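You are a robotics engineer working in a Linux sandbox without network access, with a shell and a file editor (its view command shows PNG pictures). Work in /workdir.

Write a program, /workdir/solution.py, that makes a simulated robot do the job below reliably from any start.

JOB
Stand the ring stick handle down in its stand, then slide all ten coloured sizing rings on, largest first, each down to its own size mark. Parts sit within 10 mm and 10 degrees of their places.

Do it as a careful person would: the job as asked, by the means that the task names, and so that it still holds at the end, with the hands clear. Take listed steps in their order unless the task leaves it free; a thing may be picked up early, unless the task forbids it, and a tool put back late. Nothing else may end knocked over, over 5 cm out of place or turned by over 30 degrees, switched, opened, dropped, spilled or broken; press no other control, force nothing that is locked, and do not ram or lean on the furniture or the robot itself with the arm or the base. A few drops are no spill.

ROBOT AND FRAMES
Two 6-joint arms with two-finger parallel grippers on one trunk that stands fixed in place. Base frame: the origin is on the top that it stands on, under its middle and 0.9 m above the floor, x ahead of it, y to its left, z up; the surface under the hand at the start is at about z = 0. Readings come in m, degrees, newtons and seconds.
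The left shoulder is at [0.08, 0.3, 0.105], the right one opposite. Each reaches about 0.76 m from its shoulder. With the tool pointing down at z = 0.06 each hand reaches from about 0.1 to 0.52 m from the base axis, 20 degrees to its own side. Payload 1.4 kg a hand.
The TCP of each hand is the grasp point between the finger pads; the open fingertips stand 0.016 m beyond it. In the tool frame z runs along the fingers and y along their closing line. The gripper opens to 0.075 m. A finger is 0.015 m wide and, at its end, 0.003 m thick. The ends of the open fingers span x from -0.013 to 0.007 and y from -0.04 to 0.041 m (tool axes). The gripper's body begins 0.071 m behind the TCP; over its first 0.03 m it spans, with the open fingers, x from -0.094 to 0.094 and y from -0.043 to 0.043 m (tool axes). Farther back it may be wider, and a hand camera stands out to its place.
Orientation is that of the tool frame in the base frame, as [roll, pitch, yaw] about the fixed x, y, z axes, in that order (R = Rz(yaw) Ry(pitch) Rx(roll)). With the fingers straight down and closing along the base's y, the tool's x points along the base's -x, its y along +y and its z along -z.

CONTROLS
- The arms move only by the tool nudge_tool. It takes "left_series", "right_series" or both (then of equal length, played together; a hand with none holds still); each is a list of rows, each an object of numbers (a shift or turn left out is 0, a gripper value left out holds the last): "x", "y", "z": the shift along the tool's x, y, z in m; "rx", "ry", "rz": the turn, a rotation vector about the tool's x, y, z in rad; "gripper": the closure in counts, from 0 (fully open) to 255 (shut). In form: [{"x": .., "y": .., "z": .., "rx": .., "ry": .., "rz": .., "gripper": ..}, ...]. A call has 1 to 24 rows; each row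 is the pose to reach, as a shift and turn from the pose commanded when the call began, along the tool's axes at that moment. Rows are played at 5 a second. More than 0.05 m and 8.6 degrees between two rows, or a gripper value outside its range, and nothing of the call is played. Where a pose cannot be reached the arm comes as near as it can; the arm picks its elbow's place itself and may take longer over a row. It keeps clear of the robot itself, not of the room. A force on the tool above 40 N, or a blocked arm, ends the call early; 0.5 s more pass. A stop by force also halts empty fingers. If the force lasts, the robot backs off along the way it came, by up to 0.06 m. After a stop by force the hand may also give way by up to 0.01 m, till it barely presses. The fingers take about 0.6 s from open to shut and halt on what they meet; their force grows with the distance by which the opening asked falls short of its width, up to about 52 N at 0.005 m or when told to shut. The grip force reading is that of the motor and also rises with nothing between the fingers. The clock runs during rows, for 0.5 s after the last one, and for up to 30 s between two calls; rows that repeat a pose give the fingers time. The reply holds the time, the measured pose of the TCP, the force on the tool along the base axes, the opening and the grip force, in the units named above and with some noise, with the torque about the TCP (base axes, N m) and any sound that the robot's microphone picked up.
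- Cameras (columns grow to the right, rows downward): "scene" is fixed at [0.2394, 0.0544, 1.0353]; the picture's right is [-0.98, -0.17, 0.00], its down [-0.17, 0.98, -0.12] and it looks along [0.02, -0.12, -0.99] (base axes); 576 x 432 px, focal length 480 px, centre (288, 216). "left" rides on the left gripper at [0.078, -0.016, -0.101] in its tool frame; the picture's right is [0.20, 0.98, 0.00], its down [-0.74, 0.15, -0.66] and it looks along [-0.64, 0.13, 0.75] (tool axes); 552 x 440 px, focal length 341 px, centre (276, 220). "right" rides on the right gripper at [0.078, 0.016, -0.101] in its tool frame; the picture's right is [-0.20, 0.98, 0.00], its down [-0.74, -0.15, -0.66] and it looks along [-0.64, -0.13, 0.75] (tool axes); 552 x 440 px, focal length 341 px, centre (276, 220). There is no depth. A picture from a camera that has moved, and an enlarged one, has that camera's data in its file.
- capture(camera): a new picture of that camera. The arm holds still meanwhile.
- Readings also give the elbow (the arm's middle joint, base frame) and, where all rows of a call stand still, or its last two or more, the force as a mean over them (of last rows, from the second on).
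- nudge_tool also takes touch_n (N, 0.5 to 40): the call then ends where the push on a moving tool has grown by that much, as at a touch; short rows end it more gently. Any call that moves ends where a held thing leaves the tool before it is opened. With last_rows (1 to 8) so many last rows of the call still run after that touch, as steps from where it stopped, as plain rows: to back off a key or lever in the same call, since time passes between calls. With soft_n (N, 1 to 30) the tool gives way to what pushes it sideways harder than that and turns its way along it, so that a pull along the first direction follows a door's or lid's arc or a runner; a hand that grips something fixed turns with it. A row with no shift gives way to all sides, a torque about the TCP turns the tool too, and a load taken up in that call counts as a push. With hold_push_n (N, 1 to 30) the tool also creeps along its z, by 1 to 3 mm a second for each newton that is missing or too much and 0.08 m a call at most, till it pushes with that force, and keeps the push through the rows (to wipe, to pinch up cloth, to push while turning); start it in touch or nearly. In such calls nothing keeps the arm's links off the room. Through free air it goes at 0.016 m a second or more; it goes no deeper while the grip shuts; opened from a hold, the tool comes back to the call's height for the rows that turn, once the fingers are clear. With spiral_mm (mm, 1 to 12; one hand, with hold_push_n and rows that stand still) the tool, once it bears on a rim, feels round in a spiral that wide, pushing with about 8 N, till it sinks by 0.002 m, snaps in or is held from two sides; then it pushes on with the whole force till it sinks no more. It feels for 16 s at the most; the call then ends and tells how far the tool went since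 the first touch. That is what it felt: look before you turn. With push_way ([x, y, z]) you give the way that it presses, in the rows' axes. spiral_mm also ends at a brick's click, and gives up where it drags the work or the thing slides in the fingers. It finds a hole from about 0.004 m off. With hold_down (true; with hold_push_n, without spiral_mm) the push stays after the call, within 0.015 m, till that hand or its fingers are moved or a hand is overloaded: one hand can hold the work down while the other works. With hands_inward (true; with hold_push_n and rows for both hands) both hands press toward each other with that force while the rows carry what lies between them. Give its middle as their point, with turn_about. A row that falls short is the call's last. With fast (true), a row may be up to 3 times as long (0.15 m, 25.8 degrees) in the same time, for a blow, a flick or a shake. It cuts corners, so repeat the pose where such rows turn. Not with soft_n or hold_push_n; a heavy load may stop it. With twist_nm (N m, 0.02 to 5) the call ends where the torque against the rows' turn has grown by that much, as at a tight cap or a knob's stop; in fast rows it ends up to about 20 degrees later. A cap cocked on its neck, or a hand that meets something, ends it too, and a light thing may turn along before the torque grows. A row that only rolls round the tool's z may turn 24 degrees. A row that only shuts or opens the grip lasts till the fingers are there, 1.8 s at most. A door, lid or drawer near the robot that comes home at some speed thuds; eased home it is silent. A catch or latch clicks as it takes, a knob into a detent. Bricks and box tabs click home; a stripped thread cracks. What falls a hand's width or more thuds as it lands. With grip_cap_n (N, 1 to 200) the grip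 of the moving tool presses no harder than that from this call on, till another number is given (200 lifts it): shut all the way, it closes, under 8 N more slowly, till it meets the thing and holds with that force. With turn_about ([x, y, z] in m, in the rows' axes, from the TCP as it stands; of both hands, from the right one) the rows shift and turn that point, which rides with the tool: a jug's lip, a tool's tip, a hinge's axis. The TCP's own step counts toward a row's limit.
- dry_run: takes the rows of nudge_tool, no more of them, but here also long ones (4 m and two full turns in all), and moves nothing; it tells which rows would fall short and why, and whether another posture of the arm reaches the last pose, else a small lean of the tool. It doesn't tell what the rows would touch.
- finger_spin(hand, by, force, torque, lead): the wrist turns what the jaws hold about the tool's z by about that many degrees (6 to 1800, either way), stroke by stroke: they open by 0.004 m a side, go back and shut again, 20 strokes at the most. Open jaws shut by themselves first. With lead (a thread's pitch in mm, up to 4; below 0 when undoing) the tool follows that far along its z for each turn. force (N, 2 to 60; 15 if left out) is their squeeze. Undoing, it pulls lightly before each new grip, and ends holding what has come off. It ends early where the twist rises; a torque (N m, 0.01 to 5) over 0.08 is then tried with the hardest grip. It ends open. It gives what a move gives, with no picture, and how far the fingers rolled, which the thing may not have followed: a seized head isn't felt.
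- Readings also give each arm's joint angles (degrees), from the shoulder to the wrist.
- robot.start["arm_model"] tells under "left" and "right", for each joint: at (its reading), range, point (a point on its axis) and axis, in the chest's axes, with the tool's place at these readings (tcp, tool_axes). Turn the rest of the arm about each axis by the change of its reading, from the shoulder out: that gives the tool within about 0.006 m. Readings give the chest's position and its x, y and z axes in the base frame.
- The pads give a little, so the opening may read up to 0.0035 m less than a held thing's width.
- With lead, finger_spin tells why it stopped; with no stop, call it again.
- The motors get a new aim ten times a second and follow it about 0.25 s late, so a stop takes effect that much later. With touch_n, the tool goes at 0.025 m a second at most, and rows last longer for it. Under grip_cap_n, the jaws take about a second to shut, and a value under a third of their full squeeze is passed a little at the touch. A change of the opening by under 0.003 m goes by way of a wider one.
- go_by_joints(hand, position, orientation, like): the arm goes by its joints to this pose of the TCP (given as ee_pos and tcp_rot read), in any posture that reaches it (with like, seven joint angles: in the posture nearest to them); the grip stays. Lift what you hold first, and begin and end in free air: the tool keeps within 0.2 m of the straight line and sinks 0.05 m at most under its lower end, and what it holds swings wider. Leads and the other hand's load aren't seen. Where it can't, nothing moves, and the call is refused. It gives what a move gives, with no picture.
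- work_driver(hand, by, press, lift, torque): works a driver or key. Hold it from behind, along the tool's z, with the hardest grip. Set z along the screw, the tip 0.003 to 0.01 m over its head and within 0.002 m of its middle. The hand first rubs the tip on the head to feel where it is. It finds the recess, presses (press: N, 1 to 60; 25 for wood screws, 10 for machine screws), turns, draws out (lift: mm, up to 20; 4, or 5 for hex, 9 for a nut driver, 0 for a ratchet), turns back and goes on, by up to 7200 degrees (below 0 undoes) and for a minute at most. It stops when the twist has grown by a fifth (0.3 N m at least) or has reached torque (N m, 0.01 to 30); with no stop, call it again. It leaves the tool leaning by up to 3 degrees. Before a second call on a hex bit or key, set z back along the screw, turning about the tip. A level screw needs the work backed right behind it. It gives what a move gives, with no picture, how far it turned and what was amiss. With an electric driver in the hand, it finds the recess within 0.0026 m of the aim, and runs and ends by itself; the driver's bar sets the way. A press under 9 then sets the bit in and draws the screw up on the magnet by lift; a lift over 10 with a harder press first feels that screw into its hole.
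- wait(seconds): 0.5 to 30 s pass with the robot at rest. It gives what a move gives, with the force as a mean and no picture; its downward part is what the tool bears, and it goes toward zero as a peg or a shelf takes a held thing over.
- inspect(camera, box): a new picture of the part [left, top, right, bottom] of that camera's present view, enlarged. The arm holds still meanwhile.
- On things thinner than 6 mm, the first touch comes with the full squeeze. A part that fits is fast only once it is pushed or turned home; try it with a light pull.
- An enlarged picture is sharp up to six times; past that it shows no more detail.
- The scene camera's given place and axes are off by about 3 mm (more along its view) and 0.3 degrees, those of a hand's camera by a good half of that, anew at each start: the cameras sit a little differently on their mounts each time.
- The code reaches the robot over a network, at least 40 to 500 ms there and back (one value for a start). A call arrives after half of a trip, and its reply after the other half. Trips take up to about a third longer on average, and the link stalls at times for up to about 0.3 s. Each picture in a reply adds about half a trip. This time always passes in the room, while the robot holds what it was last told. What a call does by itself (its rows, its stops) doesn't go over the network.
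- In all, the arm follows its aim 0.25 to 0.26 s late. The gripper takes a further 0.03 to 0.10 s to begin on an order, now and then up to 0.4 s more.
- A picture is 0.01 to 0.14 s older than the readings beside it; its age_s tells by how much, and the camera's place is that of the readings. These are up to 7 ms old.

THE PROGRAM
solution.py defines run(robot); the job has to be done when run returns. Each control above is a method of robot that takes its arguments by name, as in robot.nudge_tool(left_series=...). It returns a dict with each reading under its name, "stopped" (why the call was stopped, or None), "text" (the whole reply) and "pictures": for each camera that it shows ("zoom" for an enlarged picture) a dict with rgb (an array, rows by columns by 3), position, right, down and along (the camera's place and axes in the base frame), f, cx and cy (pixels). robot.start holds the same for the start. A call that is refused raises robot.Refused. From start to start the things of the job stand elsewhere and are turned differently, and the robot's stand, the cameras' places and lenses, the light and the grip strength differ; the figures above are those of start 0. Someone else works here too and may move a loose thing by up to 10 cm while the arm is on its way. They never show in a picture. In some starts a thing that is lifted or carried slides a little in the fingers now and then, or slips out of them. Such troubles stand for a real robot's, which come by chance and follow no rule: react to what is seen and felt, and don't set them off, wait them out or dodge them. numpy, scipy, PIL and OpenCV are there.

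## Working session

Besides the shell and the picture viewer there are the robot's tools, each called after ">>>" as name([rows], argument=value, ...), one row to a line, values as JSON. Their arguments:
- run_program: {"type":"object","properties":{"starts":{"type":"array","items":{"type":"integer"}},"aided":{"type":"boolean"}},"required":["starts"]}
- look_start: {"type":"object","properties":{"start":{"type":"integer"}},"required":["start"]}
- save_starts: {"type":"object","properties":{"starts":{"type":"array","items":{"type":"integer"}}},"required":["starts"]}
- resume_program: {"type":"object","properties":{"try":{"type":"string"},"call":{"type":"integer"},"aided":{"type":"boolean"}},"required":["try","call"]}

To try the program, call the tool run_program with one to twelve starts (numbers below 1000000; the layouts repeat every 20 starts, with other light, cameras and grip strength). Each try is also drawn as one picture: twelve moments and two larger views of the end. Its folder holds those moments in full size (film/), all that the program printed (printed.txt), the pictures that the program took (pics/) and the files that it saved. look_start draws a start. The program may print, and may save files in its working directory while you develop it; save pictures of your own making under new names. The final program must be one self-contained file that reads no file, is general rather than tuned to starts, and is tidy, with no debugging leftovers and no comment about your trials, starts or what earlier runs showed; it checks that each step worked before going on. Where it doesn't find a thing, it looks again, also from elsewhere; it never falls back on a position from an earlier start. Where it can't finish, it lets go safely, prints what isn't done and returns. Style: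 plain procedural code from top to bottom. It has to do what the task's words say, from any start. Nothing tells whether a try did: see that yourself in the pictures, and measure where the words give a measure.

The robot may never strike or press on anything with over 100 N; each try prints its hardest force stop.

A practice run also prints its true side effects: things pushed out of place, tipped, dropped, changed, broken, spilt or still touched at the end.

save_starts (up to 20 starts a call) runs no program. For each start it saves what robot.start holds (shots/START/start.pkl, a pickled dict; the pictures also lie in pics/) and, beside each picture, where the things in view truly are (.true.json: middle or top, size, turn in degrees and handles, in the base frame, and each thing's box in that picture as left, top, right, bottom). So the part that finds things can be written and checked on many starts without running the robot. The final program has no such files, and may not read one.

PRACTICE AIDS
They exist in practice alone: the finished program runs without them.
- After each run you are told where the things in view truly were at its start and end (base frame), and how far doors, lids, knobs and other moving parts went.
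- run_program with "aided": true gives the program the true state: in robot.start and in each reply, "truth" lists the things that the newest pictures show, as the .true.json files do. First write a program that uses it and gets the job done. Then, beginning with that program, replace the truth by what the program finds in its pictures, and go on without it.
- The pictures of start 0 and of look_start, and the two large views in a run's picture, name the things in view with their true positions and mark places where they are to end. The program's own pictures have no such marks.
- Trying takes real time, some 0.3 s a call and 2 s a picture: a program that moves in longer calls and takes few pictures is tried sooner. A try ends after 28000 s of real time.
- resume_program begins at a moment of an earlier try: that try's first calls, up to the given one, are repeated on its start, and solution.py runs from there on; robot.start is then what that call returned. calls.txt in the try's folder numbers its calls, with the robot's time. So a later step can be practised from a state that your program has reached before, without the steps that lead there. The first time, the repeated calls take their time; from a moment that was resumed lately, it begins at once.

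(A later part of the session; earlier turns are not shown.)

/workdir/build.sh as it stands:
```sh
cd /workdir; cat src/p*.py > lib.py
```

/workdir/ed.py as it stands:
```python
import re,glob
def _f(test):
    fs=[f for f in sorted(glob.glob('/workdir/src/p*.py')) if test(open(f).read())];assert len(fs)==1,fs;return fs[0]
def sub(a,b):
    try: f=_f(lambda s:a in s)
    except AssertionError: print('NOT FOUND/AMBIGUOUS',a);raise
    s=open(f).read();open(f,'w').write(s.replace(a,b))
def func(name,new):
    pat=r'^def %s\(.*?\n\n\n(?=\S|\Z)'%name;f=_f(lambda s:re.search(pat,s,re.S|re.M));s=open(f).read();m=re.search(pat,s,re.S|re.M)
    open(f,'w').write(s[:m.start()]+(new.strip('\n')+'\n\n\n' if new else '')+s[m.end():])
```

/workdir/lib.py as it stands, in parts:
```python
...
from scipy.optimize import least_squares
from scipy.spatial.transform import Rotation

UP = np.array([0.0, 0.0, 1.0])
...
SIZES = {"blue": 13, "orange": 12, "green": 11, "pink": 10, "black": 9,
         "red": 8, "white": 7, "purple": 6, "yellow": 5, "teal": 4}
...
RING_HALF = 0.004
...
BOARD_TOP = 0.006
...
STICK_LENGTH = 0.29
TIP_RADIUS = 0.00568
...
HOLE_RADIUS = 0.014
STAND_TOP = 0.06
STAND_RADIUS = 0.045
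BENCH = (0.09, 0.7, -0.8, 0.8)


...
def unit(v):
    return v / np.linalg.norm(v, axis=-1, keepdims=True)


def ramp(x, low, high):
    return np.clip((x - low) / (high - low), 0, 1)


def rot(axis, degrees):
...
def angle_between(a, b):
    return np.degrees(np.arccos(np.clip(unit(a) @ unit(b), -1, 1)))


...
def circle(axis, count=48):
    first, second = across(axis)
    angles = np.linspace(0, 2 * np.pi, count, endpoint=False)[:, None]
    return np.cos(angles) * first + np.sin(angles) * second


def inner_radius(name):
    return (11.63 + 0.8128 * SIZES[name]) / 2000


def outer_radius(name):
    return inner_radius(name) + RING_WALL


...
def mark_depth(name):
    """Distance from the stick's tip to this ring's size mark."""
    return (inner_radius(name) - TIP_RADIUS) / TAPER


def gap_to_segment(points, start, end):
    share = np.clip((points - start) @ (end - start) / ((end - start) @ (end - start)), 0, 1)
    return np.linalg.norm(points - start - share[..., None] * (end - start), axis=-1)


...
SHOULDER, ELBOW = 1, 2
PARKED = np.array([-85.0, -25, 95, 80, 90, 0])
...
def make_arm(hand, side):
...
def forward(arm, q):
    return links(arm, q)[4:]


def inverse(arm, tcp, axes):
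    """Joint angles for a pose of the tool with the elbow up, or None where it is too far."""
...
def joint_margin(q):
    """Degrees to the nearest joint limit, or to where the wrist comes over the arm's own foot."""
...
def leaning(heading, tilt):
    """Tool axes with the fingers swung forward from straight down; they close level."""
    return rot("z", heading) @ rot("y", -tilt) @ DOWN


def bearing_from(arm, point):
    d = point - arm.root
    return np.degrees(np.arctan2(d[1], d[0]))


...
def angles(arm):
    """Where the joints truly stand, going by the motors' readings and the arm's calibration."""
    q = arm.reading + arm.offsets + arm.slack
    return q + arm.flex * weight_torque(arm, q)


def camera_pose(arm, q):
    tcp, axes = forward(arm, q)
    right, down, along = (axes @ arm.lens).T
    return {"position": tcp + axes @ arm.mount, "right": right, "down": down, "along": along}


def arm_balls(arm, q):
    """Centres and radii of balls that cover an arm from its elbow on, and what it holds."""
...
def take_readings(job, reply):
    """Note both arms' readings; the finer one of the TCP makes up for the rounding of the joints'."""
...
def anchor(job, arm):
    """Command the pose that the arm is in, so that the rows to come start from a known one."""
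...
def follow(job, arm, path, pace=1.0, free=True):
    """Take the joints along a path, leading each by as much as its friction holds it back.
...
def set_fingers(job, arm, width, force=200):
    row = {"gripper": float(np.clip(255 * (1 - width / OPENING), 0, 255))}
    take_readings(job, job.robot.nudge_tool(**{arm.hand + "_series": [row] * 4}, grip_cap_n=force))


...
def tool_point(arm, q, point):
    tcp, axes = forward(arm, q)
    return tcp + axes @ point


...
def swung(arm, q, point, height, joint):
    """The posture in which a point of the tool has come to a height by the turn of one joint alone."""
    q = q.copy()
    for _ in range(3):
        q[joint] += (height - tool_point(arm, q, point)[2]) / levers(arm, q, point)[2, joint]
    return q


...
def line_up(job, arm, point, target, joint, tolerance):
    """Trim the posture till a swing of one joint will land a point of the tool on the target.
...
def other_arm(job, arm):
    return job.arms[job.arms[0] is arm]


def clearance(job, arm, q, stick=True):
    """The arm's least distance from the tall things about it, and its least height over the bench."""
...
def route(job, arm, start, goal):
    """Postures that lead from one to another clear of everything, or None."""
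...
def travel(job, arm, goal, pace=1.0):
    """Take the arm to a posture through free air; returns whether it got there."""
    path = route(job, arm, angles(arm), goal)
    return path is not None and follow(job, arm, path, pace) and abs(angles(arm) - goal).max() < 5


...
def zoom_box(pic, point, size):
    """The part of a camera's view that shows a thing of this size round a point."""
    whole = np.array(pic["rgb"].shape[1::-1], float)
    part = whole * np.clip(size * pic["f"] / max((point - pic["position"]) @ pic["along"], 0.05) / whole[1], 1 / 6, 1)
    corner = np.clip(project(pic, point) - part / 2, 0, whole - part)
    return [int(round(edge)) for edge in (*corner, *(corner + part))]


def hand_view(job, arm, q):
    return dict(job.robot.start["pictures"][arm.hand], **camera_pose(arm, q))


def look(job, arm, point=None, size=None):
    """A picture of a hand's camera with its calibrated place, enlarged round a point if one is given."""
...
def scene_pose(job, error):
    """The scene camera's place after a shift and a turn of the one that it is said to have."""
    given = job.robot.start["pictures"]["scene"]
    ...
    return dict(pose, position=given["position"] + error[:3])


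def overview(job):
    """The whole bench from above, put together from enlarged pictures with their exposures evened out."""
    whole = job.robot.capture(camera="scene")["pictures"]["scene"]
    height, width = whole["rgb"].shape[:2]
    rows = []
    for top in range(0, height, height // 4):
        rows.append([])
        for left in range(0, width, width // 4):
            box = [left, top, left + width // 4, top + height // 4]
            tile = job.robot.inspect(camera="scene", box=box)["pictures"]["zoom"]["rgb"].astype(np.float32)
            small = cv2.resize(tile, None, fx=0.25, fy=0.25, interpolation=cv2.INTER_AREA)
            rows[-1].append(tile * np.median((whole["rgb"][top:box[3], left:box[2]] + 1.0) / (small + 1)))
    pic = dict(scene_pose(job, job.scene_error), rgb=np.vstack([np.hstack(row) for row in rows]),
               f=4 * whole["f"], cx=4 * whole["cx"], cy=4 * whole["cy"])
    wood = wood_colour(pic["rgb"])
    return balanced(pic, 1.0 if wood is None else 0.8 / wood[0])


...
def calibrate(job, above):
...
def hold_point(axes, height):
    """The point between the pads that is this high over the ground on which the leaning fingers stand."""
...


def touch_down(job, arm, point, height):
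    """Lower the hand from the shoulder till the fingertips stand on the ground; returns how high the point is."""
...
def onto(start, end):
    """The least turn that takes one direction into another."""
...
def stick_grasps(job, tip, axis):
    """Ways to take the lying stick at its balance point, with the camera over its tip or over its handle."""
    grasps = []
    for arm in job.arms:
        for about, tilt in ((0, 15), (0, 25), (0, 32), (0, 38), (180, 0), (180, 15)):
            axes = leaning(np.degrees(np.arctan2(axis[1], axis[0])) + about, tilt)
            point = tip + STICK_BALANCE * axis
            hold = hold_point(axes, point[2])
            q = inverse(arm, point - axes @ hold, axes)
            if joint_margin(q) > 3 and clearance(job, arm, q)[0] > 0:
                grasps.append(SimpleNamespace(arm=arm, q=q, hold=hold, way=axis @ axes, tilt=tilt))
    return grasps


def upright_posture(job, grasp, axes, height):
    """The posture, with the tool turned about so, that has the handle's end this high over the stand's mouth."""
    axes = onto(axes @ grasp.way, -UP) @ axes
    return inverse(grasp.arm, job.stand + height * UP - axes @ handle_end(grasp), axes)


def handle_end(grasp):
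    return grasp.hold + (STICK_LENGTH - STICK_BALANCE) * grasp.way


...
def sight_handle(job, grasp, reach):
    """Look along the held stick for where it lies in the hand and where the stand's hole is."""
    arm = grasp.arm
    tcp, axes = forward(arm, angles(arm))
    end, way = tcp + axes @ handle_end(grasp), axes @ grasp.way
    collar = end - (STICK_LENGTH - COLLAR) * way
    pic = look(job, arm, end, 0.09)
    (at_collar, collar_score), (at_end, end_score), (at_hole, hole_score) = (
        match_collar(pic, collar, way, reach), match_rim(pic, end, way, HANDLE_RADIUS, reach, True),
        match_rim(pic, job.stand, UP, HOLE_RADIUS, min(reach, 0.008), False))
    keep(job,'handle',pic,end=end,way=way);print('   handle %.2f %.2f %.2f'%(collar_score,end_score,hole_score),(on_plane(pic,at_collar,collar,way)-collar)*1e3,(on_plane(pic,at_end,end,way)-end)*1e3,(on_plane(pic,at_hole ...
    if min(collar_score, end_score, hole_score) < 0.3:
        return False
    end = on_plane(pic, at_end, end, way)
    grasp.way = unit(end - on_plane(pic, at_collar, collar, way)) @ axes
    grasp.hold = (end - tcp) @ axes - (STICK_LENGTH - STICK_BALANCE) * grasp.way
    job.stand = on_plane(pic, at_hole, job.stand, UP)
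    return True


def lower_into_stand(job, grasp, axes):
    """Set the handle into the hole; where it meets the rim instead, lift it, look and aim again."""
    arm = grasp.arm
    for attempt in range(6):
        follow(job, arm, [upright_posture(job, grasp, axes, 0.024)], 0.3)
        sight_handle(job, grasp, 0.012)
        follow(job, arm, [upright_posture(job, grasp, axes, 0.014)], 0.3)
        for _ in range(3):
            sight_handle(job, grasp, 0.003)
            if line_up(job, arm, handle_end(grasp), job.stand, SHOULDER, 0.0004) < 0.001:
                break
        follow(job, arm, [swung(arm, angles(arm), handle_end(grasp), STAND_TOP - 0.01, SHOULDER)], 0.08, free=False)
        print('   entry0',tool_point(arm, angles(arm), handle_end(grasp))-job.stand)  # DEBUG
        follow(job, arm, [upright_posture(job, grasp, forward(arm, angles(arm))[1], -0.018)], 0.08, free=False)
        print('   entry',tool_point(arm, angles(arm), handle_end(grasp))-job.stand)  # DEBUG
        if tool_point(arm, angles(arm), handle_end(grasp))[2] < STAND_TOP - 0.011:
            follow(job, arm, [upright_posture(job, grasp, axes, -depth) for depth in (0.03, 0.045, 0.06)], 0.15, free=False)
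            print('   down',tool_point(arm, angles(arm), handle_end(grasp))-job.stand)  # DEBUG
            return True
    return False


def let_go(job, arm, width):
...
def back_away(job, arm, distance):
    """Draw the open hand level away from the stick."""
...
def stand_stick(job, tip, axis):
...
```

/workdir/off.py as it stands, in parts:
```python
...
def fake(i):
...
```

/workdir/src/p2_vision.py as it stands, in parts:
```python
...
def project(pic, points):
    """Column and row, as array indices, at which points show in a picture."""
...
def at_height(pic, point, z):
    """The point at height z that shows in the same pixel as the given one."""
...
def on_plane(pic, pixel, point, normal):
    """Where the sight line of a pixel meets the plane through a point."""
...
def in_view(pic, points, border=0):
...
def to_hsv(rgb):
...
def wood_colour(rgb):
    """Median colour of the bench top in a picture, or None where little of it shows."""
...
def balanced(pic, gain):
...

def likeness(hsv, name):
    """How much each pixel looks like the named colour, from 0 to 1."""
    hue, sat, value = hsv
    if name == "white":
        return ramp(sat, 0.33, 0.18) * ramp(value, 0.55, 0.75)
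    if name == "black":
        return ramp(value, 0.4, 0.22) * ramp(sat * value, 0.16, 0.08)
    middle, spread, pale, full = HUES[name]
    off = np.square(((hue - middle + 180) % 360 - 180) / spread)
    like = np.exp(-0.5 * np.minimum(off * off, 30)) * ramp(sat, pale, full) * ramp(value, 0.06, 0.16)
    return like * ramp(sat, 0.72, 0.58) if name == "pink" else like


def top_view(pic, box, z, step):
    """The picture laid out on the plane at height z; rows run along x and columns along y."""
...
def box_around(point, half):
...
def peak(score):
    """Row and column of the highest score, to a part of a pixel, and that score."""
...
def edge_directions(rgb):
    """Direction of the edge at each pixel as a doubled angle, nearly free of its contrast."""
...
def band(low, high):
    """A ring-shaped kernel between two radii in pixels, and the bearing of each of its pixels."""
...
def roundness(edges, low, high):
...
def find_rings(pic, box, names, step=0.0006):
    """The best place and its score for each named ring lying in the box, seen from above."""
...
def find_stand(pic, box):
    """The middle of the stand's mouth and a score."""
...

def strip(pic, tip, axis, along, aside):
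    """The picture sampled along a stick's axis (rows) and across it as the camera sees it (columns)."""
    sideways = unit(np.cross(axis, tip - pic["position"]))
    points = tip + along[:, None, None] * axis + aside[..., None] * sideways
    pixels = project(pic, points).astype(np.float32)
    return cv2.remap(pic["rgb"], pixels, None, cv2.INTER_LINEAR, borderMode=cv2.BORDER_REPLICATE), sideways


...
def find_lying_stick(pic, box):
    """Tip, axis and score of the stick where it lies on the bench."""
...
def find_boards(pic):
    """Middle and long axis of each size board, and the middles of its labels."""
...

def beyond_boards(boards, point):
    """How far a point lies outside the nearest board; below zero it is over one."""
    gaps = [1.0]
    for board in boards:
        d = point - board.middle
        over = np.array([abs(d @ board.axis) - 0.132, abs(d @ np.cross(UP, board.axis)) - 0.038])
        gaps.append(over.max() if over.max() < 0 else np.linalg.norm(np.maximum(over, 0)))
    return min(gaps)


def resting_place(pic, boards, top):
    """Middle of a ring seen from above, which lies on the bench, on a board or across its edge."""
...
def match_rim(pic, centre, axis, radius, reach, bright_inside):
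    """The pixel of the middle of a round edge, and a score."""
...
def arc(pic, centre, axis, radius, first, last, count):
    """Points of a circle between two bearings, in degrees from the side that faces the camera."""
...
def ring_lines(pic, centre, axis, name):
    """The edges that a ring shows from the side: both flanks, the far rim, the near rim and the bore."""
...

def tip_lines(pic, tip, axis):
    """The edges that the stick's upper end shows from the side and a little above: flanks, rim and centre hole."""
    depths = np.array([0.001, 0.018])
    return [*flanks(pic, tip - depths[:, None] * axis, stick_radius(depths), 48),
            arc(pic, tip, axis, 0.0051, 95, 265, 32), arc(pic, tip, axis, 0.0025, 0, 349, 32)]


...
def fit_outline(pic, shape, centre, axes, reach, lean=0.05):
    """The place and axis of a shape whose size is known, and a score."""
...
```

View /workdir/pics/m.png

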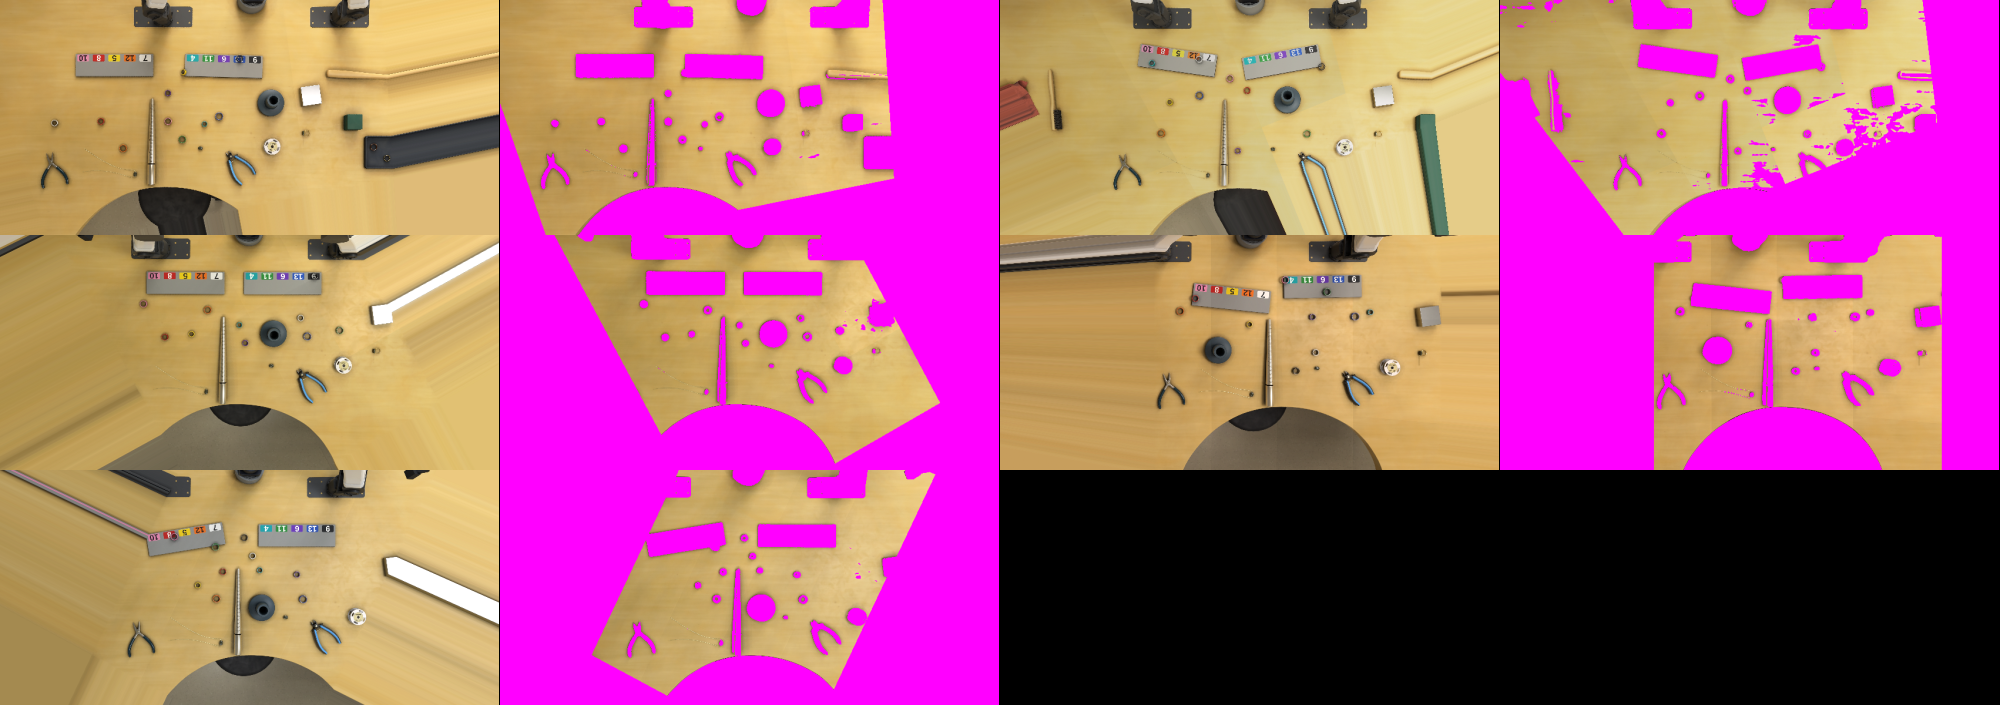

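```bash
cd /workdir; python3 - <<'E'
from ed import *
sub("BENCH = (0.09, 0.7, -0.8, 0.8)\n","TIP_HEIGHT = 0.302\nBENCH = (0.05, 0.75, -0.85, 0.85)\n")
sub('''def strip(pic, tip''','''def find_tip(pic, near, reach):
    """The tip of the standing stick, seen from above with its dark centre hole, and a score."""
    step, box = 0.00025, box_around(near, reach + 0.007)
    rgb = top_view(pic, box, TIP_HEIGHT, step)[0]
    edges, shade = edge_directions(2 * rgb), np.log(rgb.mean(2) + 0.05)
    hole = cv2.filter2D(shade, -1, band(12, 18)[0]) - cv2.filter2D(shade, -1, band(0, 8)[0])
    scores = (roundness(edges, 9, 11) + roundness(edges, 21, 23)) / 2 * ramp(hole, 0, 0.3)
    place, score = peak(scores[26:-26, 26:-26])
    return np.array([*(np.array(box[::2]) + (place + 26) * step), TIP_HEIGHT]), score


def strip(pic, tip''')
func('beyond_boards','''def beyond_boards(boards, points):
    """How far points lie outside the nearest board; below zero they are over one."""
    gap = np.ones(points.shape[:-1])
    for board in boards:
        over = abs((points - board.middle) @ np.transpose([board.axis, np.cross(UP, board.axis)])) - [0.132, 0.038]
        gap = np.minimum(gap, np.minimum(over.max(-1), 0) + np.linalg.norm(np.maximum(over, 0), axis=-1))
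    return gap


def find_clutter(pic, boards, known):
    """The spots of the bench where something lies other than the boards and the known things."""
    step = 0.004
    rgb, seen = top_view(dict(pic, rgb=cv2.blur(pic["rgb"], (5, 5))), BENCH, BOARD_TOP, step)
    hue, sat, value = hsv = to_hsv(rgb)
    usual = np.median(hsv[:, seen & (hue > 27) & (hue < 55)], 1)
    covered = seen & ((abs(hue - usual[0]) > 8) | (abs(sat - usual[1]) > 0.2) | (value < 0.55 * usual[2]))
    spots = np.pad(np.argwhere(covered) * step + BENCH[::2], ((0, 0), (0, 1)))
    for start, end, radius in known:
        spots = spots[gap_to_segment(spots, start, end) > radius]
    return spots[beyond_boards(boards, spots) > 0.01]
''')
func('watch','''def from_above(job, point, size):
    """An enlarged picture of the scene camera round a point."""
    box = zoom_box(dict(job.robot.start["pictures"]["scene"], **scene_pose(job, job.scene_error)), point, size)
    return evened(dict(job.robot.inspect(camera="scene", box=box)["pictures"]["zoom"], **scene_pose(job, job.scene_error)))


def watch(job, worker, postures, point):
    """Bring the idle hand's camera to where it sees a point from the side, clear of the working arm's postures."""
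    arm, before = other_arm(job, worker), worker.reading
    centres, radii = arm_balls(worker, postures[0])
    beside = np.linalg.norm(centres - point, axis=1) > 0.06
    own_way = unit((point - camera_pose(worker, postures[0])["position"])[:2])
    options = []
    for q in job.chance.uniform([-40, -50, 30, -30, 50, -20], [110, 40, 150, 82, 130, 20], (6000, 6)):
        pic = hand_view(job, arm, q)
        way = point - pic["position"]
        if in_view(pic, point, 55) and project(pic, point)[1] < 0.6 * pic["cy"] and joint_margin(q) > 8:
            options.append((max(np.linalg.norm(way), 0.25) + 0.7 * abs(unit(way)[2] + 0.2)
                            + 0.5 * (unit(way[:2]) @ own_way) ** 2, q, pic["position"]))
    for _, q, eye in sorted(options, key=lambda option: option[0]):
        room = []
        for worker.reading in postures:
            room.append(min(clearance(job, arm, q)))
        worker.reading = before
        in_sight = (gap_to_segment(centres, eye, point) - radii)[beside].min() > 0.005
        if min(room) > 0.06 and in_sight and travel(job, arm, q):
            return True
    return False
''')
sub('''    pic = dict(scene_pose(job, job.scene_error), rgb=np.vstack([np.hstack(row) for row in rows]),
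               f=4 * whole["f"], cx=4 * whole["cx"], cy=4 * whole["cy"])
    wood = wood_colour(pic["rgb"])
    return balanced(pic, 1.0 if wood is None else 0.8 / wood[0])
''','''    return evened(dict(scene_pose(job, job.scene_error), rgb=np.vstack([np.hstack(row) for row in rows]),
                       f=4 * whole["f"], cx=4 * whole["cx"], cy=4 * whole["cy"]))
''')
sub('''def likeness(hsv''','''def evened(pic):
    """A picture with its brightness set by the bench top."""
    wood = wood_colour(pic["rgb"])
    return balanced(pic, 1.0 if wood is None else 0.8 / wood[0])


def likeness(hsv''')
open('src/p2_vision.py','a').write('''def paint_share(pic, name, centre, axis):
    """How much of the wall of a ring, seen from the side, has the named colour."""
    wall = np.array([arc(pic, centre + height * axis, axis, outer_radius(name), -70, 70, 40)
                     for height in np.linspace(-0.003, 0.003, 7)])
    hsv = to_hsv(cv2.remap(pic["rgb"], np.float32(project(pic, wall)), None, cv2.INTER_LINEAR))
    print('      paint',name,np.median(hsv,(1,2)).round(2),likeness(hsv,name).mean().round(2))  # DEBUG
    return likeness(hsv, name).mean()


def crossing(pic, point, other_pic, other_point):
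    """The point on one camera's sight line that, seen from above, lies on the other camera's too."""
    return on_plane(pic, project(pic, point), other_point, np.cross(other_point - other_pic["position"], UP))


''')
# stick
func('upright_posture','''def upright_posture(job, grasp, axes, height):
    """The posture, with the tool turned about so, that has the handle's end this high over the stand's hole.

    The loaded wrist bends a little, so its camera sees the hole aside; the stick is leant to make up for that.
    """
    up = unit(job.stand + 0.16 * UP - grasp.hole)
    axes = onto(axes @ grasp.way, -up) @ axes
    return inverse(grasp.arm, grasp.hole + height * up - axes @ handle_end(grasp), axes)
''')
sub("way=axis @ axes, tilt=tilt))","way=axis @ axes, tilt=tilt, hole=job.stand))")
sub("match_rim(pic, job.stand, UP, HOLE_RADIUS","match_rim(pic, grasp.hole, UP, HOLE_RADIUS")
sub("    job.stand = on_plane(pic, at_hole, job.stand, UP)","    grasp.hole = on_plane(pic, at_hole, grasp.hole, UP)")
sub("line_up(job, arm, handle_end(grasp), job.stand, SHOULDER","line_up(job, arm, handle_end(grasp), grasp.hole, SHOULDER")
s=open('src/p5_stick.py').read().replace("handle_end(grasp))-job.stand)  # DEBUG","handle_end(grasp))-grasp.hole)  # DEBUG");open('src/p5_stick.py','w').write(s)
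E
cat > src/p6_rings.py <<'E'
# ---------------------------------------------------------------- the rings

PICK_TILT = 45
SLIDE_TILT = 65
HOVER = 0.013


def crowding(job, arm, q, name):
    """How deep the hand, with a margin, would reach into the low things on the bench other than this ring."""
    centres, radii = arm_balls(arm, q)
    low = centres[:, 2] - 1.4 * radii
    centres, radii, low = centres[low < 0.04] * [1, 1, 0], radii[low < 0.04], low[low < 0.04]
    things = [(beyond_boards(job.boards, centres), BOARD_TOP), (job.clutter.query(centres)[0], 0.04)]
    things += [(np.linalg.norm((centres - ring)[:, :2], axis=1) - outer_radius(other), ring[2] + RING_HALF)
               for other, ring in job.rings.items() if other != name]
    return max(np.minimum(1.4 * radii - gaps, top - low).max(initial=0) for gaps, top in things)


def threading_posture(job, grip, tilt, depth):
    """The posture that has the held ring this far down the stick."""
    axes = leaning(bearing_from(grip.arm, job.tip), tilt)
    return inverse(grip.arm, job.tip - depth * UP - axes @ grip.hold, axes)


def threading_tilt(job, grip):
    """How far off level the held ring is at best over the stick's tip, and the hand's tilt for that."""
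    tilts = [tilt for tilt in range(39, SLIDE_TILT, 2) if joint_margin(threading_posture(job, grip, tilt, -0.024)) > 4]
    return min([(angle_between(leaning(0, tilt) @ grip.axis, UP), tilt) for tilt in tilts], default=(90, None))


def bench_postures(job, grip, place):
    """The postures that have this grip's ring at a place on the bench, each with a cost."""
    arm, options = copy(grip.arm), []
    arm.width = grip.opening
    for aside in range(-90, 91, 10):
        axes = leaning(bearing_from(arm, place) + aside, grip.tilt)
        q = inverse(arm, place - axes @ grip.hold, axes)
        if joint_margin(q) > 3:
            postures = q, swung(arm, q, grip.hold, place[2] + 0.03, SHOULDER)
            room, gap = min(map(joint_margin, postures)), min(clearance(job, arm, each)[0] for each in postures)
            if room > 3 and gap > 0.003:
                options.append((0.3 * abs(aside) + max(15 - room, 0) + 1000 * max(0.025 - gap, 0)
                                + 8000 * crowding(job, arm, q, grip.name), postures[1]))
    return options


def ring_plans(job, name, place):
    """Ways to take a ring, the best first: their cost, the grip and the posture over the ring.

    A hand that takes the ring with its fingers leaning forward can hold it level over the stick's tip.
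    Any other grip only serves to move the ring to a better place.
    """
    plans = []
    for arm in job.arms:
        for tilt in (PICK_TILT, 40, 25, 10):
            axes = leaning(0, tilt)
            grip = SimpleNamespace(arm=arm, name=name, tilt=tilt, hold=hold_point(axes, RING_HALF), axis=axes[2],
                                   opening=2 * outer_radius(name) + 0.015)
            askew = threading_tilt(job, grip)[0]
            extra = 2.5 * askew if askew < 15 else 100
            plans += [(cost + extra, grip, q) for cost, q in bench_postures(job, grip, place)]
    return sorted(plans, key=lambda plan: plan[0])


def holding(grip):
    return abs(grip.arm.width + 0.001 - 2 * outer_radius(grip.name)) < 0.003


def take_ring(job, grip):
    """From over a ring, check that it is still there, take it and lift it."""
    arm, name, place = grip.arm, grip.name, job.rings[grip.name]
    pic = look(job, arm, place, 0.06)
    axes = [UP]
    if 0.001 < place[2] - RING_HALF < BOARD_TOP - 0.0001:
        axes += [unit(UP + slope * way) for slope in (0.25, 0.5) for way in circle(UP, 12)]
    centre, axis, score = fit_outline(pic, partial(ring_lines, name=name), place, axes, 0.01)
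    keep(job,'hover',pic,name=name,ring=place,fit=(centre,axis),hand=arm.hand);print('   hover',job.robot.n,round(score,2),(centre-place)*1e3,angle_between(axis,UP).round());paint_share(pic,name,centre,axis)  # DEBUG
    if score < 0.45:
        return False
    way = unit(centre - pic["position"])
    centre += way * np.clip((place - centre) @ way / 2, -0.002, 0.002)
    line_up(job, arm, grip.hold, centre, SHOULDER, 0.001)
    touch_down(job, arm, grip.hold, centre[2])
    tcp, tool = forward(arm, angles(arm))
    grip.axis = axis @ tool
    print('   touch',(centre-tcp-tool@grip.hold)@rot('z',np.degrees(np.arctan2(tool[1,2],tool[0,2])))*1e3)  # DEBUG
    set_fingers(job, arm, 0, 15)
    print('   width',arm.width,2*outer_radius(name))  # DEBUG
    if not holding(grip):
        set_fingers(job, arm, grip.opening)
    arm.load = np.array([[*grip.hold, outer_radius(name)]])
    follow(job, arm, [swung(arm, angles(arm), grip.hold, place[2] + 0.03, SHOULDER)], 0.4)
    return holding(grip)


def sight_held_ring(pic, grip):
    """Find how the ring sits between the pads; returns its middle and axis, or None."""
    tcp, axes = forward(grip.arm, angles(grip.arm))
    leans = [axes @ rot("y", pitch) @ grip.axis for pitch in range(-30, 31, 3)]
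    centre, axis, score = fit_outline(pic, partial(ring_lines, name=grip.name), tcp + axes @ grip.hold, leans, 0.006, 0.02)
    print('   held',round(score,2),((centre-tcp)@axes-grip.hold)*1e3,angle_between(axis,axes@grip.axis).round(1));paint_share(pic,grip.name,centre,axis)  # DEBUG
    if score < 0.4:
        return None
    grip.axis = axis @ axes
    return centre, axis


def sight_tip(job, grip, reach):
    """Measure the held ring against the stick's tip with both hands' cameras."""
    arm = grip.arm
    tcp, axes = forward(arm, angles(arm))
    own = look(job, arm, job.tip, 0.055)
    ring = sight_held_ring(own, grip)
    tip, _, tip_score = fit_outline(own, tip_lines, job.tip, [UP], reach, 0.01)
    keep(job,'own',own,name=grip.name,hand=arm.hand,grip=copy(grip),ring=ring,fit=tip)  # DEBUG
    if ring is None or tip_score < 0.4:
        print('   tip score',tip_score)  # DEBUG
        return False
    side = look(job, other_arm(job, arm), tip, 0.055)
    ring_aside, _, ring_score = fit_outline(side, lambda *pose: ring_lines(*pose, grip.name)[:3], ring[0], ring[1:], 0.007, 0.01)
    tip_aside, _, side_score = fit_outline(side, tip_lines, tip + ring_aside - ring[0], [UP], 0.005, 0.01)
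    keep(job,'side',side,name=grip.name,ring=(ring_aside,ring[1]),fit=tip_aside);d=crossing(own,ring[0],side,ring_aside)-crossing(own,tip,side,tip_aside);print('   sight',job.robot.n,np.round([tip_score,ring_score,side_score],2),(d*1e3).round(1),'own',((ring[0]-tip)*1e3).round(1),'true',rel(grip.name),'tip',((crossing(own,tip,side,tip_aside)-job.tip)*1e3).round(1))  # DEBUG
    if min(ring_score, side_score) < 0.38:
        return False
    grip.hold = (crossing(own, ring[0], side, ring_aside) - tcp) @ axes
    job.tip = crossing(own, tip, side, tip_aside)
    return True


def thread_ring(job, grip):
    """Bring the held ring over the stick's tip and a little way down it."""
    arm, play_room = grip.arm, inner_radius(grip.name) - TIP_RADIUS
    askew, tilt = threading_tilt(job, grip)
    if askew > 18 or not travel(job, arm, threading_posture(job, grip, tilt, -0.02), 0.7):
        return False
    seen = False
    for attempt in range(5):
        askew, tilt = threading_tilt(job, grip)
        if askew > 22 or not holding(grip):
            break
        postures = [threading_posture(job, grip, tilt, depth) for depth in (-HOVER, 0.06, 0.12, 0.18)]
        if not seen and not watch(job, arm, postures, job.tip):
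            break
        follow(job, arm, postures[:1], 0.3)
        for _ in range(4):
            seen = holding(grip) and sight_tip(job, grip, 0.004 if seen else 0.011)
            mouth = grip.hold - RING_HALF * grip.axis
            if not seen or line_up(job, arm, mouth, job.tip, ELBOW, 0.2 * play_room) < 0.35 * play_room:
                break
        if seen:
            follow(job, arm, [swung(arm, angles(arm), grip.hold, job.tip[2] - 0.009, ELBOW)], 0.08, free=False)
            print('   on',(tool_point(arm,angles(arm),grip.hold)-job.tip)*1e3)  # DEBUG
            if tool_point(arm, angles(arm), grip.hold)[2] < job.tip[2] - 0.003:
                return True
            follow(job, arm, [swung(arm, angles(arm), grip.hold, job.tip[2] + HOVER, ELBOW)], 0.2)
    return False


def seat_tilt(name, tilt):
    """The hand's tilt at a ring's mark: far down, it has to lie flatter for the stick to pass its body."""
    return max(tilt, np.interp(mark_depth(name), (0.06, 0.095), (PICK_TILT, SLIDE_TILT)))


def slide_ring(job, grip):
    """Lead the ring down the stick with a light grip till it sits fast, then let go and draw back."""
    arm, mark = grip.arm, mark_depth(grip.name)
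    tilt = angle_between(forward(arm, angles(arm))[1][:, 2], -UP)
    start = job.tip[2] - tool_point(arm, angles(arm), grip.hold)[2]
    set_fingers(job, arm, 0, GRIP2[0])
    depths = np.linspace(start, mark + 0.004, 16)[1:]
    tilts = np.interp(depths, (0.015, min(mark, 0.08)), (tilt, seat_tilt(grip.name, tilt)))
    follow(job, arm, [threading_posture(job, grip, *each) for each in zip(tilts, depths)], 0.25, free=False)
    keep(job,'low',look(job,arm,job.tip-mark*UP,.06),name=grip.name);print('   low',(tool_point(arm,angles(arm),grip.hold)-job.tip+mark*UP)*1e3,rel(grip.name),round(mark*1e3,1),arm.width,job.robot.last[arm.hand+'_force'])  # DEBUG
    let_go(job, arm, 0.05)
    back_away(job, arm, 0.05)


def height_over_mark(job, arm, name):
    """How far over its mark a ring sits on the stick, or None where this hand doesn't see it there."""
    mark = job.tip - mark_depth(name) * UP
    pic = look(job, arm, mark + 0.02 * UP, 0.09)
    for lift in np.arange(0.003, 0.06, 0.008):
        centre, axis, score = fit_outline(pic, partial(worn_ring_lines, name=name), mark + lift * UP, [UP], 0.005)
        if lift<.004: keep(job,'seat',pic,name=name,fit=(centre,axis))  # DEBUG
        print('   seat',round(score,2),(centre-mark)*1e3,rel(name))  # DEBUG
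        if score > 0.45 and paint_share(pic, name, centre, axis) > -1:
            return centre[2] - mark[2]
    return None


def free_spots(job, near):
    """Bare places on the bench that the scene camera sees, the nearest first."""
    spots = np.mgrid[0.2:0.52:0.03, -0.6:0.61:0.03, RING_HALF:1].reshape(3, -1).T
    room = [job.clutter.query(spots)[0], beyond_boards(job.boards, spots) + 0.01,
            np.linalg.norm(spots - job.stand, axis=1) - 0.08]
    room += [np.linalg.norm(spots - ring, axis=1) for ring in job.rings.values()]
    spots = spots[(np.min(room, 0) > 0.045) & in_view(job.robot.start["pictures"]["scene"], spots, 25)]
    return spots[np.argsort(np.linalg.norm(spots - near, axis=1))]


def set_ring_down(job, grip):
    """Lay the held ring flat on the bench, where a hand can take it well."""
    arm, name = grip.arm, grip.name
    grip.tilt = np.clip(np.degrees(np.arctan2(-grip.axis[0], -grip.axis[2])), 0, PICK_TILT)
    spots = free_spots(job, job.rings.pop(name))
    for limit in (25, 60, np.inf):
        for spot in spots:
            cost, q = min(bench_postures(job, grip, spot), key=lambda option: option[0], default=(np.inf, None))
            if cost < limit and ring_plans(job, name, spot)[0][0] < limit and travel(job, arm, q, 0.7):
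                job.rings[name] = spot
                print('   set down',spot,cost)  # DEBUG
                touch_down(job, arm, grip.hold, RING_HALF)
                let_go(job, arm, grip.opening)
                follow(job, arm, [q], 0.4)
                return


def place_ring(job, name):
    """Get one ring onto the stick and down to its mark."""
    for attempt in range(8):
        if not park(job) or not locate_tip(job) or not locate_ring(job, name):
            return False
        for cost, grip, q in ring_plans(job, name, job.rings[name])[:12]:
            print('==',name,attempt,job.robot.n,grip.arm.hand,grip.tilt,round(cost),q.round(),threading_tilt(job,grip))  # DEBUG
            set_fingers(job, grip.arm, grip.opening)
            if travel(job, grip.arm, q):
                break
        else:
            return False
        if take_ring(job, grip) and thread_ring(job, grip):
            slide_ring(job, grip)
            height = height_over_mark(job, grip.arm, name)
            if height is not None:
                del job.rings[name]
                return height < 0.01
        elif holding(grip):
            set_ring_down(job, grip)
    return False


E
cat > src/p7_job.py <<'E'
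# ---------------------------------------------------------------- the job

def park(job):
    """Take both arms out of the scene camera's view."""
    for arm in job.arms * 2:
        if abs(angles(arm) - PARKED).max() > 5:
            travel(job, arm, PARKED)
    return all(abs(angles(arm) - PARKED).max() < 5 for arm in job.arms)


def survey(job, above):
    """Note where everything lies in a picture of the whole bench."""
    job.boards = find_boards(above)
    job.rings = {name: resting_place(above, job.boards, top)
                 for name, (top, score) in find_rings(above, BENCH, job.loose).items() if score > 0.25}
    job.stand = find_stand(above, BENCH)[0]
    known = [(ring, ring + UP, 0.02) for ring in job.rings.values()] + [(job.stand, job.stand - UP, 0.07)]
    if job.tip is None:
        tip, axis, score = find_lying_stick(above, BENCH)
        job.stick = tip, axis
        known.append((tip, tip + STICK_LENGTH * axis, 0.028))
    else:
        known.append((job.stand * [1, 1, 0], at_height(above, job.tip, 0), 0.03))
    job.clutter = cKDTree(find_clutter(above, job.boards, known))


def locate_tip(job):
    pic = from_above(job, job.tip, 0.08)
    tip, score = find_tip(pic, job.tip, 0.03)
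    keep(job,'tipscene',pic,fit=tip);print('tip',round(score,2),(tip-job.tip)*1e3)  # DEBUG
    if score > 0.25:
        job.tip, job.stand = tip, tip - (TIP_HEIGHT - STAND_TOP) * UP
    return score > 0.25


def locate_ring(job, name):
    if name in job.rings:
        pic = from_above(job, job.rings[name], 0.22)
        top, score = find_rings(pic, box_around(job.rings[name], 0.04), [name])[name]
        print('ring',name,round(score,2),(resting_place(pic,job.boards,top)-job.rings[name])*1e3)  # DEBUG
        if score > 0.25:
            job.rings[name] = resting_place(pic, job.boards, top)
            return True
    survey(job, overview(job))
    return name in job.rings


def get_ready(robot):
    job = SimpleNamespace(robot=robot, arms=[make_arm("left", 1), make_arm("right", -1)], stand=None, tip=None,
                          loose=list(SIZES), scene_error=np.zeros(6), chance=np.random.default_rng(0))
    take_readings(job, robot.start)
    for arm in job.arms:
        anchor(job, arm)
    park(job)
    above = overview(job)
    survey(job, above)
    print(calibrate(job, above)[1])
    survey(job, dict(above, **scene_pose(job, job.scene_error)))
    return job


def run(robot):
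    job = get_ready(robot)
    if not stand_stick(job, *job.stick):
        return print("Not done: the stick is not in its stand, and no ring is on it.")
    while job.loose and place_ring(job, job.loose[0]):
        job.loose.pop(0)
        save(job)  # DEBUG
    if job.loose:
        print("Not done: these rings are not at their marks:", ", ".join(job.loose))
E
python3 - <<'E'
from ed import *
sub("from scipy.spatial.transform","from scipy.spatial import cKDTree\nfrom scipy.spatial.transform")
sub('''def tip_lines(pic''','''def worn_ring_lines(pic, centre, axis, name):
    """The edges that a ring on the stick shows: both flanks and the near side of both rims."""
    rims = [arc(pic, centre + end * axis, axis, outer_radius(name) - 0.0003, -80, 80, 40) for end in (-RING_HALF, RING_HALF)]
    return ring_lines(pic, centre, axis, name)[:2] + rims


def tip_lines(pic''')
sub("    return job.arms[job.arms[0] is arm]",'    return job.arms[arm.hand == "left"]')
E
cat > dbg.py <<'E'

# ======== development only
import pickle,time,builtins,traceback
np.set_printoptions(precision=3,suppress=True,linewidth=200)
LOG=[];FR=[];TRUTH={};GRIP2=[3]
class Spy:
    def __init__(s,r,n=0):
        s._r=r;s.start=r.start;s.Refused=r.Refused;s.n=n;s.last=r.start;s.note(r.start)
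    def note(s,r):
        for t in r.get('truth') or []: TRUTH[t['name']]=t
    def __getattr__(s,k):
        f=getattr(s._r,k)
        def g(**a):
            s.n+=1;r=f(**a);s.note(r)
            if 'left_width' in r: s.last=r
            if r.get('stopped'): print('   STOPPED',s.n,r['stopped'])
            for l in r.get('text','').splitlines():
                if 'sound' in l or 'heard' in l or 'thud' in l: print('   SOUND',s.n,l[:200])
            return r
        return g
def keep(job,tag,pic=None,**k):
    if pic is not None:
        fn='k%03d_%s.png'%(len(LOG),tag);cv2.imwrite(fn,np.uint8(np.clip(pic['rgb'][...,::-1]*255+.5,0,255)));pic=dict(pic,rgb=None,file=fn)
    LOG.append(dict(tag=tag,pic=pic,n=job.robot.n,arms=[copy(a) for a in job.arms],truth=dict(TRUTH),stand=job.stand,tip=job.tip,**k))
def save(job): pickle.dump(dict(vars(job),robot={'pictures':{k:dict(p,rgb=p['rgb']*0) for k,p in job.robot.start['pictures'].items()}}),open('job%d.pk'%job.robot.n,'wb'))
def dump(): pickle.dump(FR,open('fr.pk','wb'));pickle.dump(LOG,open('log.pkl','wb'))
def tru(n): return np.array(TRUTH[n if 'stick' in n else n+' sizing ring']['centre'])
def rel(n): return '%s/%s'%(((tru(n)-tru('ring stick')-.145*UP)*1e3).round(),TRUTH[n+' sizing ring'].get('tilt')) if TRUTH else ''
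def print(*a,**k):
    with open('out.txt','a') as f: builtins.print(*a,file=f,**k)
real_run=run
def run(robot):
    try: real_run(Spy(robot))
    except Exception: builtins.print(''.join(traceback.format_exc().splitlines(True)[-9:]))
    print('cpu',time.process_time());dump()
E
sh build.sh; cat > pl.py <<'E'
from off import *
import lib
from scipy.spatial import cKDTree
def fake2(i):
    job=fake(i);job.tip=job.stand+.242*UP;job.boards=[];job.clutter=cKDTree(np.array([[5.,5,0]]));return job
if __name__=='__main__':
  for i in range(20):
    job=fake2(i);s='%2d'%i;t=time.time()
    for n in SIZES:
        if n not in job.rings: continue
        P=ring_plans(job,n,job.rings[n])
        for k,(c,g,q) in enumerate(P[:12]):
            g.arm.width=g.opening
            if route(job,g.arm,PARKED,q) is not None: break
        else: s+=' %s:NONE'%n;continue
        a,t_=threading_tilt(job,g)
        r2=a>15 or route(job,g.arm,q,threading_posture(job,g,t_,-.02)) is not None
        s+=' %s%d/%d%s%s'%(g.arm.hand[0],g.tilt,c,'(k%d)'%k if k else '','' if r2 else '(NOROUTE)');del job.rings[n]
    print(s,round(time.time()-t,1))
E
OMP_NUM_THREADS=1 python3 pl.py
```

```text
 0 l45/0 l45/16 l40/9 l45/0 l45/0 l45/2 l45/0 l45/3 r45/15 l45/0 7.4
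 1 l45/0 r45/0 r45/0 l45/0 r45/0 r45/3 l45/0 r45/0 l45/0 l45/0 8.2
 2 l40/5(k1) r45/9 r45/9 r45/9 l45/0 r45/9 r45/9 l45/0 l45/0 l45/2 8.7
 3 r45/0 r45/0 l45/0 r45/12 r45/0 l45/0 l40/4(k1) l45/1 l45/0 8.3
 4 l40/2 r45/24 l45/0 l45/0 l40/11 l45/0 l45/0 l45/0 4.9
 5 r45/0 r40/12 r45/0 r40/5 l45/36 r45/0 r45/0 r45/0 r45/0 r45/1 9.7
 6 l45/30 l45/30 l45/30 l45/30 l45/30 l45/30 2.2
 7 l45/0 l45/0 l45/0 r45/26 r45/26 l45/0 l45/0 r45/15 l45/0 l45/0 7.2
 8 l45/0 l45/0 r45/9 r45/0 l45/0 r45/0 l45/0 l45/3 l45/0 r45/0 7.6
 9 l45/4(k1) r45/0 r45/0 r45/0 r45/0 l45/4 l45/34 l45/4 r45/0 r45/0 7.0
10 l45/39 r40/8 r40/2 r45/0 r45/0 r45/0 r45/0 l45/37 4.8
11 l40/5(k1) l45/0 l40/11 l45/0 l40/8 l45/0 l45/0 l45/0 l45/0 l45/0 8.1
12 l45/0 r45/0 r40/2 r45/0 l45/0 l45/0 r45/0 l45/0 r45/0 l45/0 5.6
13 l45/0 l40/2 l45/0 l45/0 l45/0 l45/6(k1) l45/0 7.7
14 l45/14 l45/14 l45/14 l45/14 l45/14 l45/14 l45/14 l45/14 l45/14 l45/14 6.5
15 l45/0 l45/0 l40/2 l45/0 l45/11 l45/0 l45/1 l45/0 l45/0 l45/0 7.2
16 l45/9 l45/9 l45/9 l45/9 l45/9 l45/9 l45/17 l45/24 l45/9 l45/9 7.9
17 l45/0 l45/0 l45/2 l45/6 l45/1 l45/0 l45/0 l45/0 l45/0 l45/0 7.5
18 l45/4 r40/2 r40/2 r45/2 r45/0 l45/4 r45/3 l45/4 r45/0 r45/0 7.2
19 l40/31 l45/0 l45/0 l45/0 l40/8 l45/0 l40/2 l45/4 l45/0 l45/0 7.2
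```

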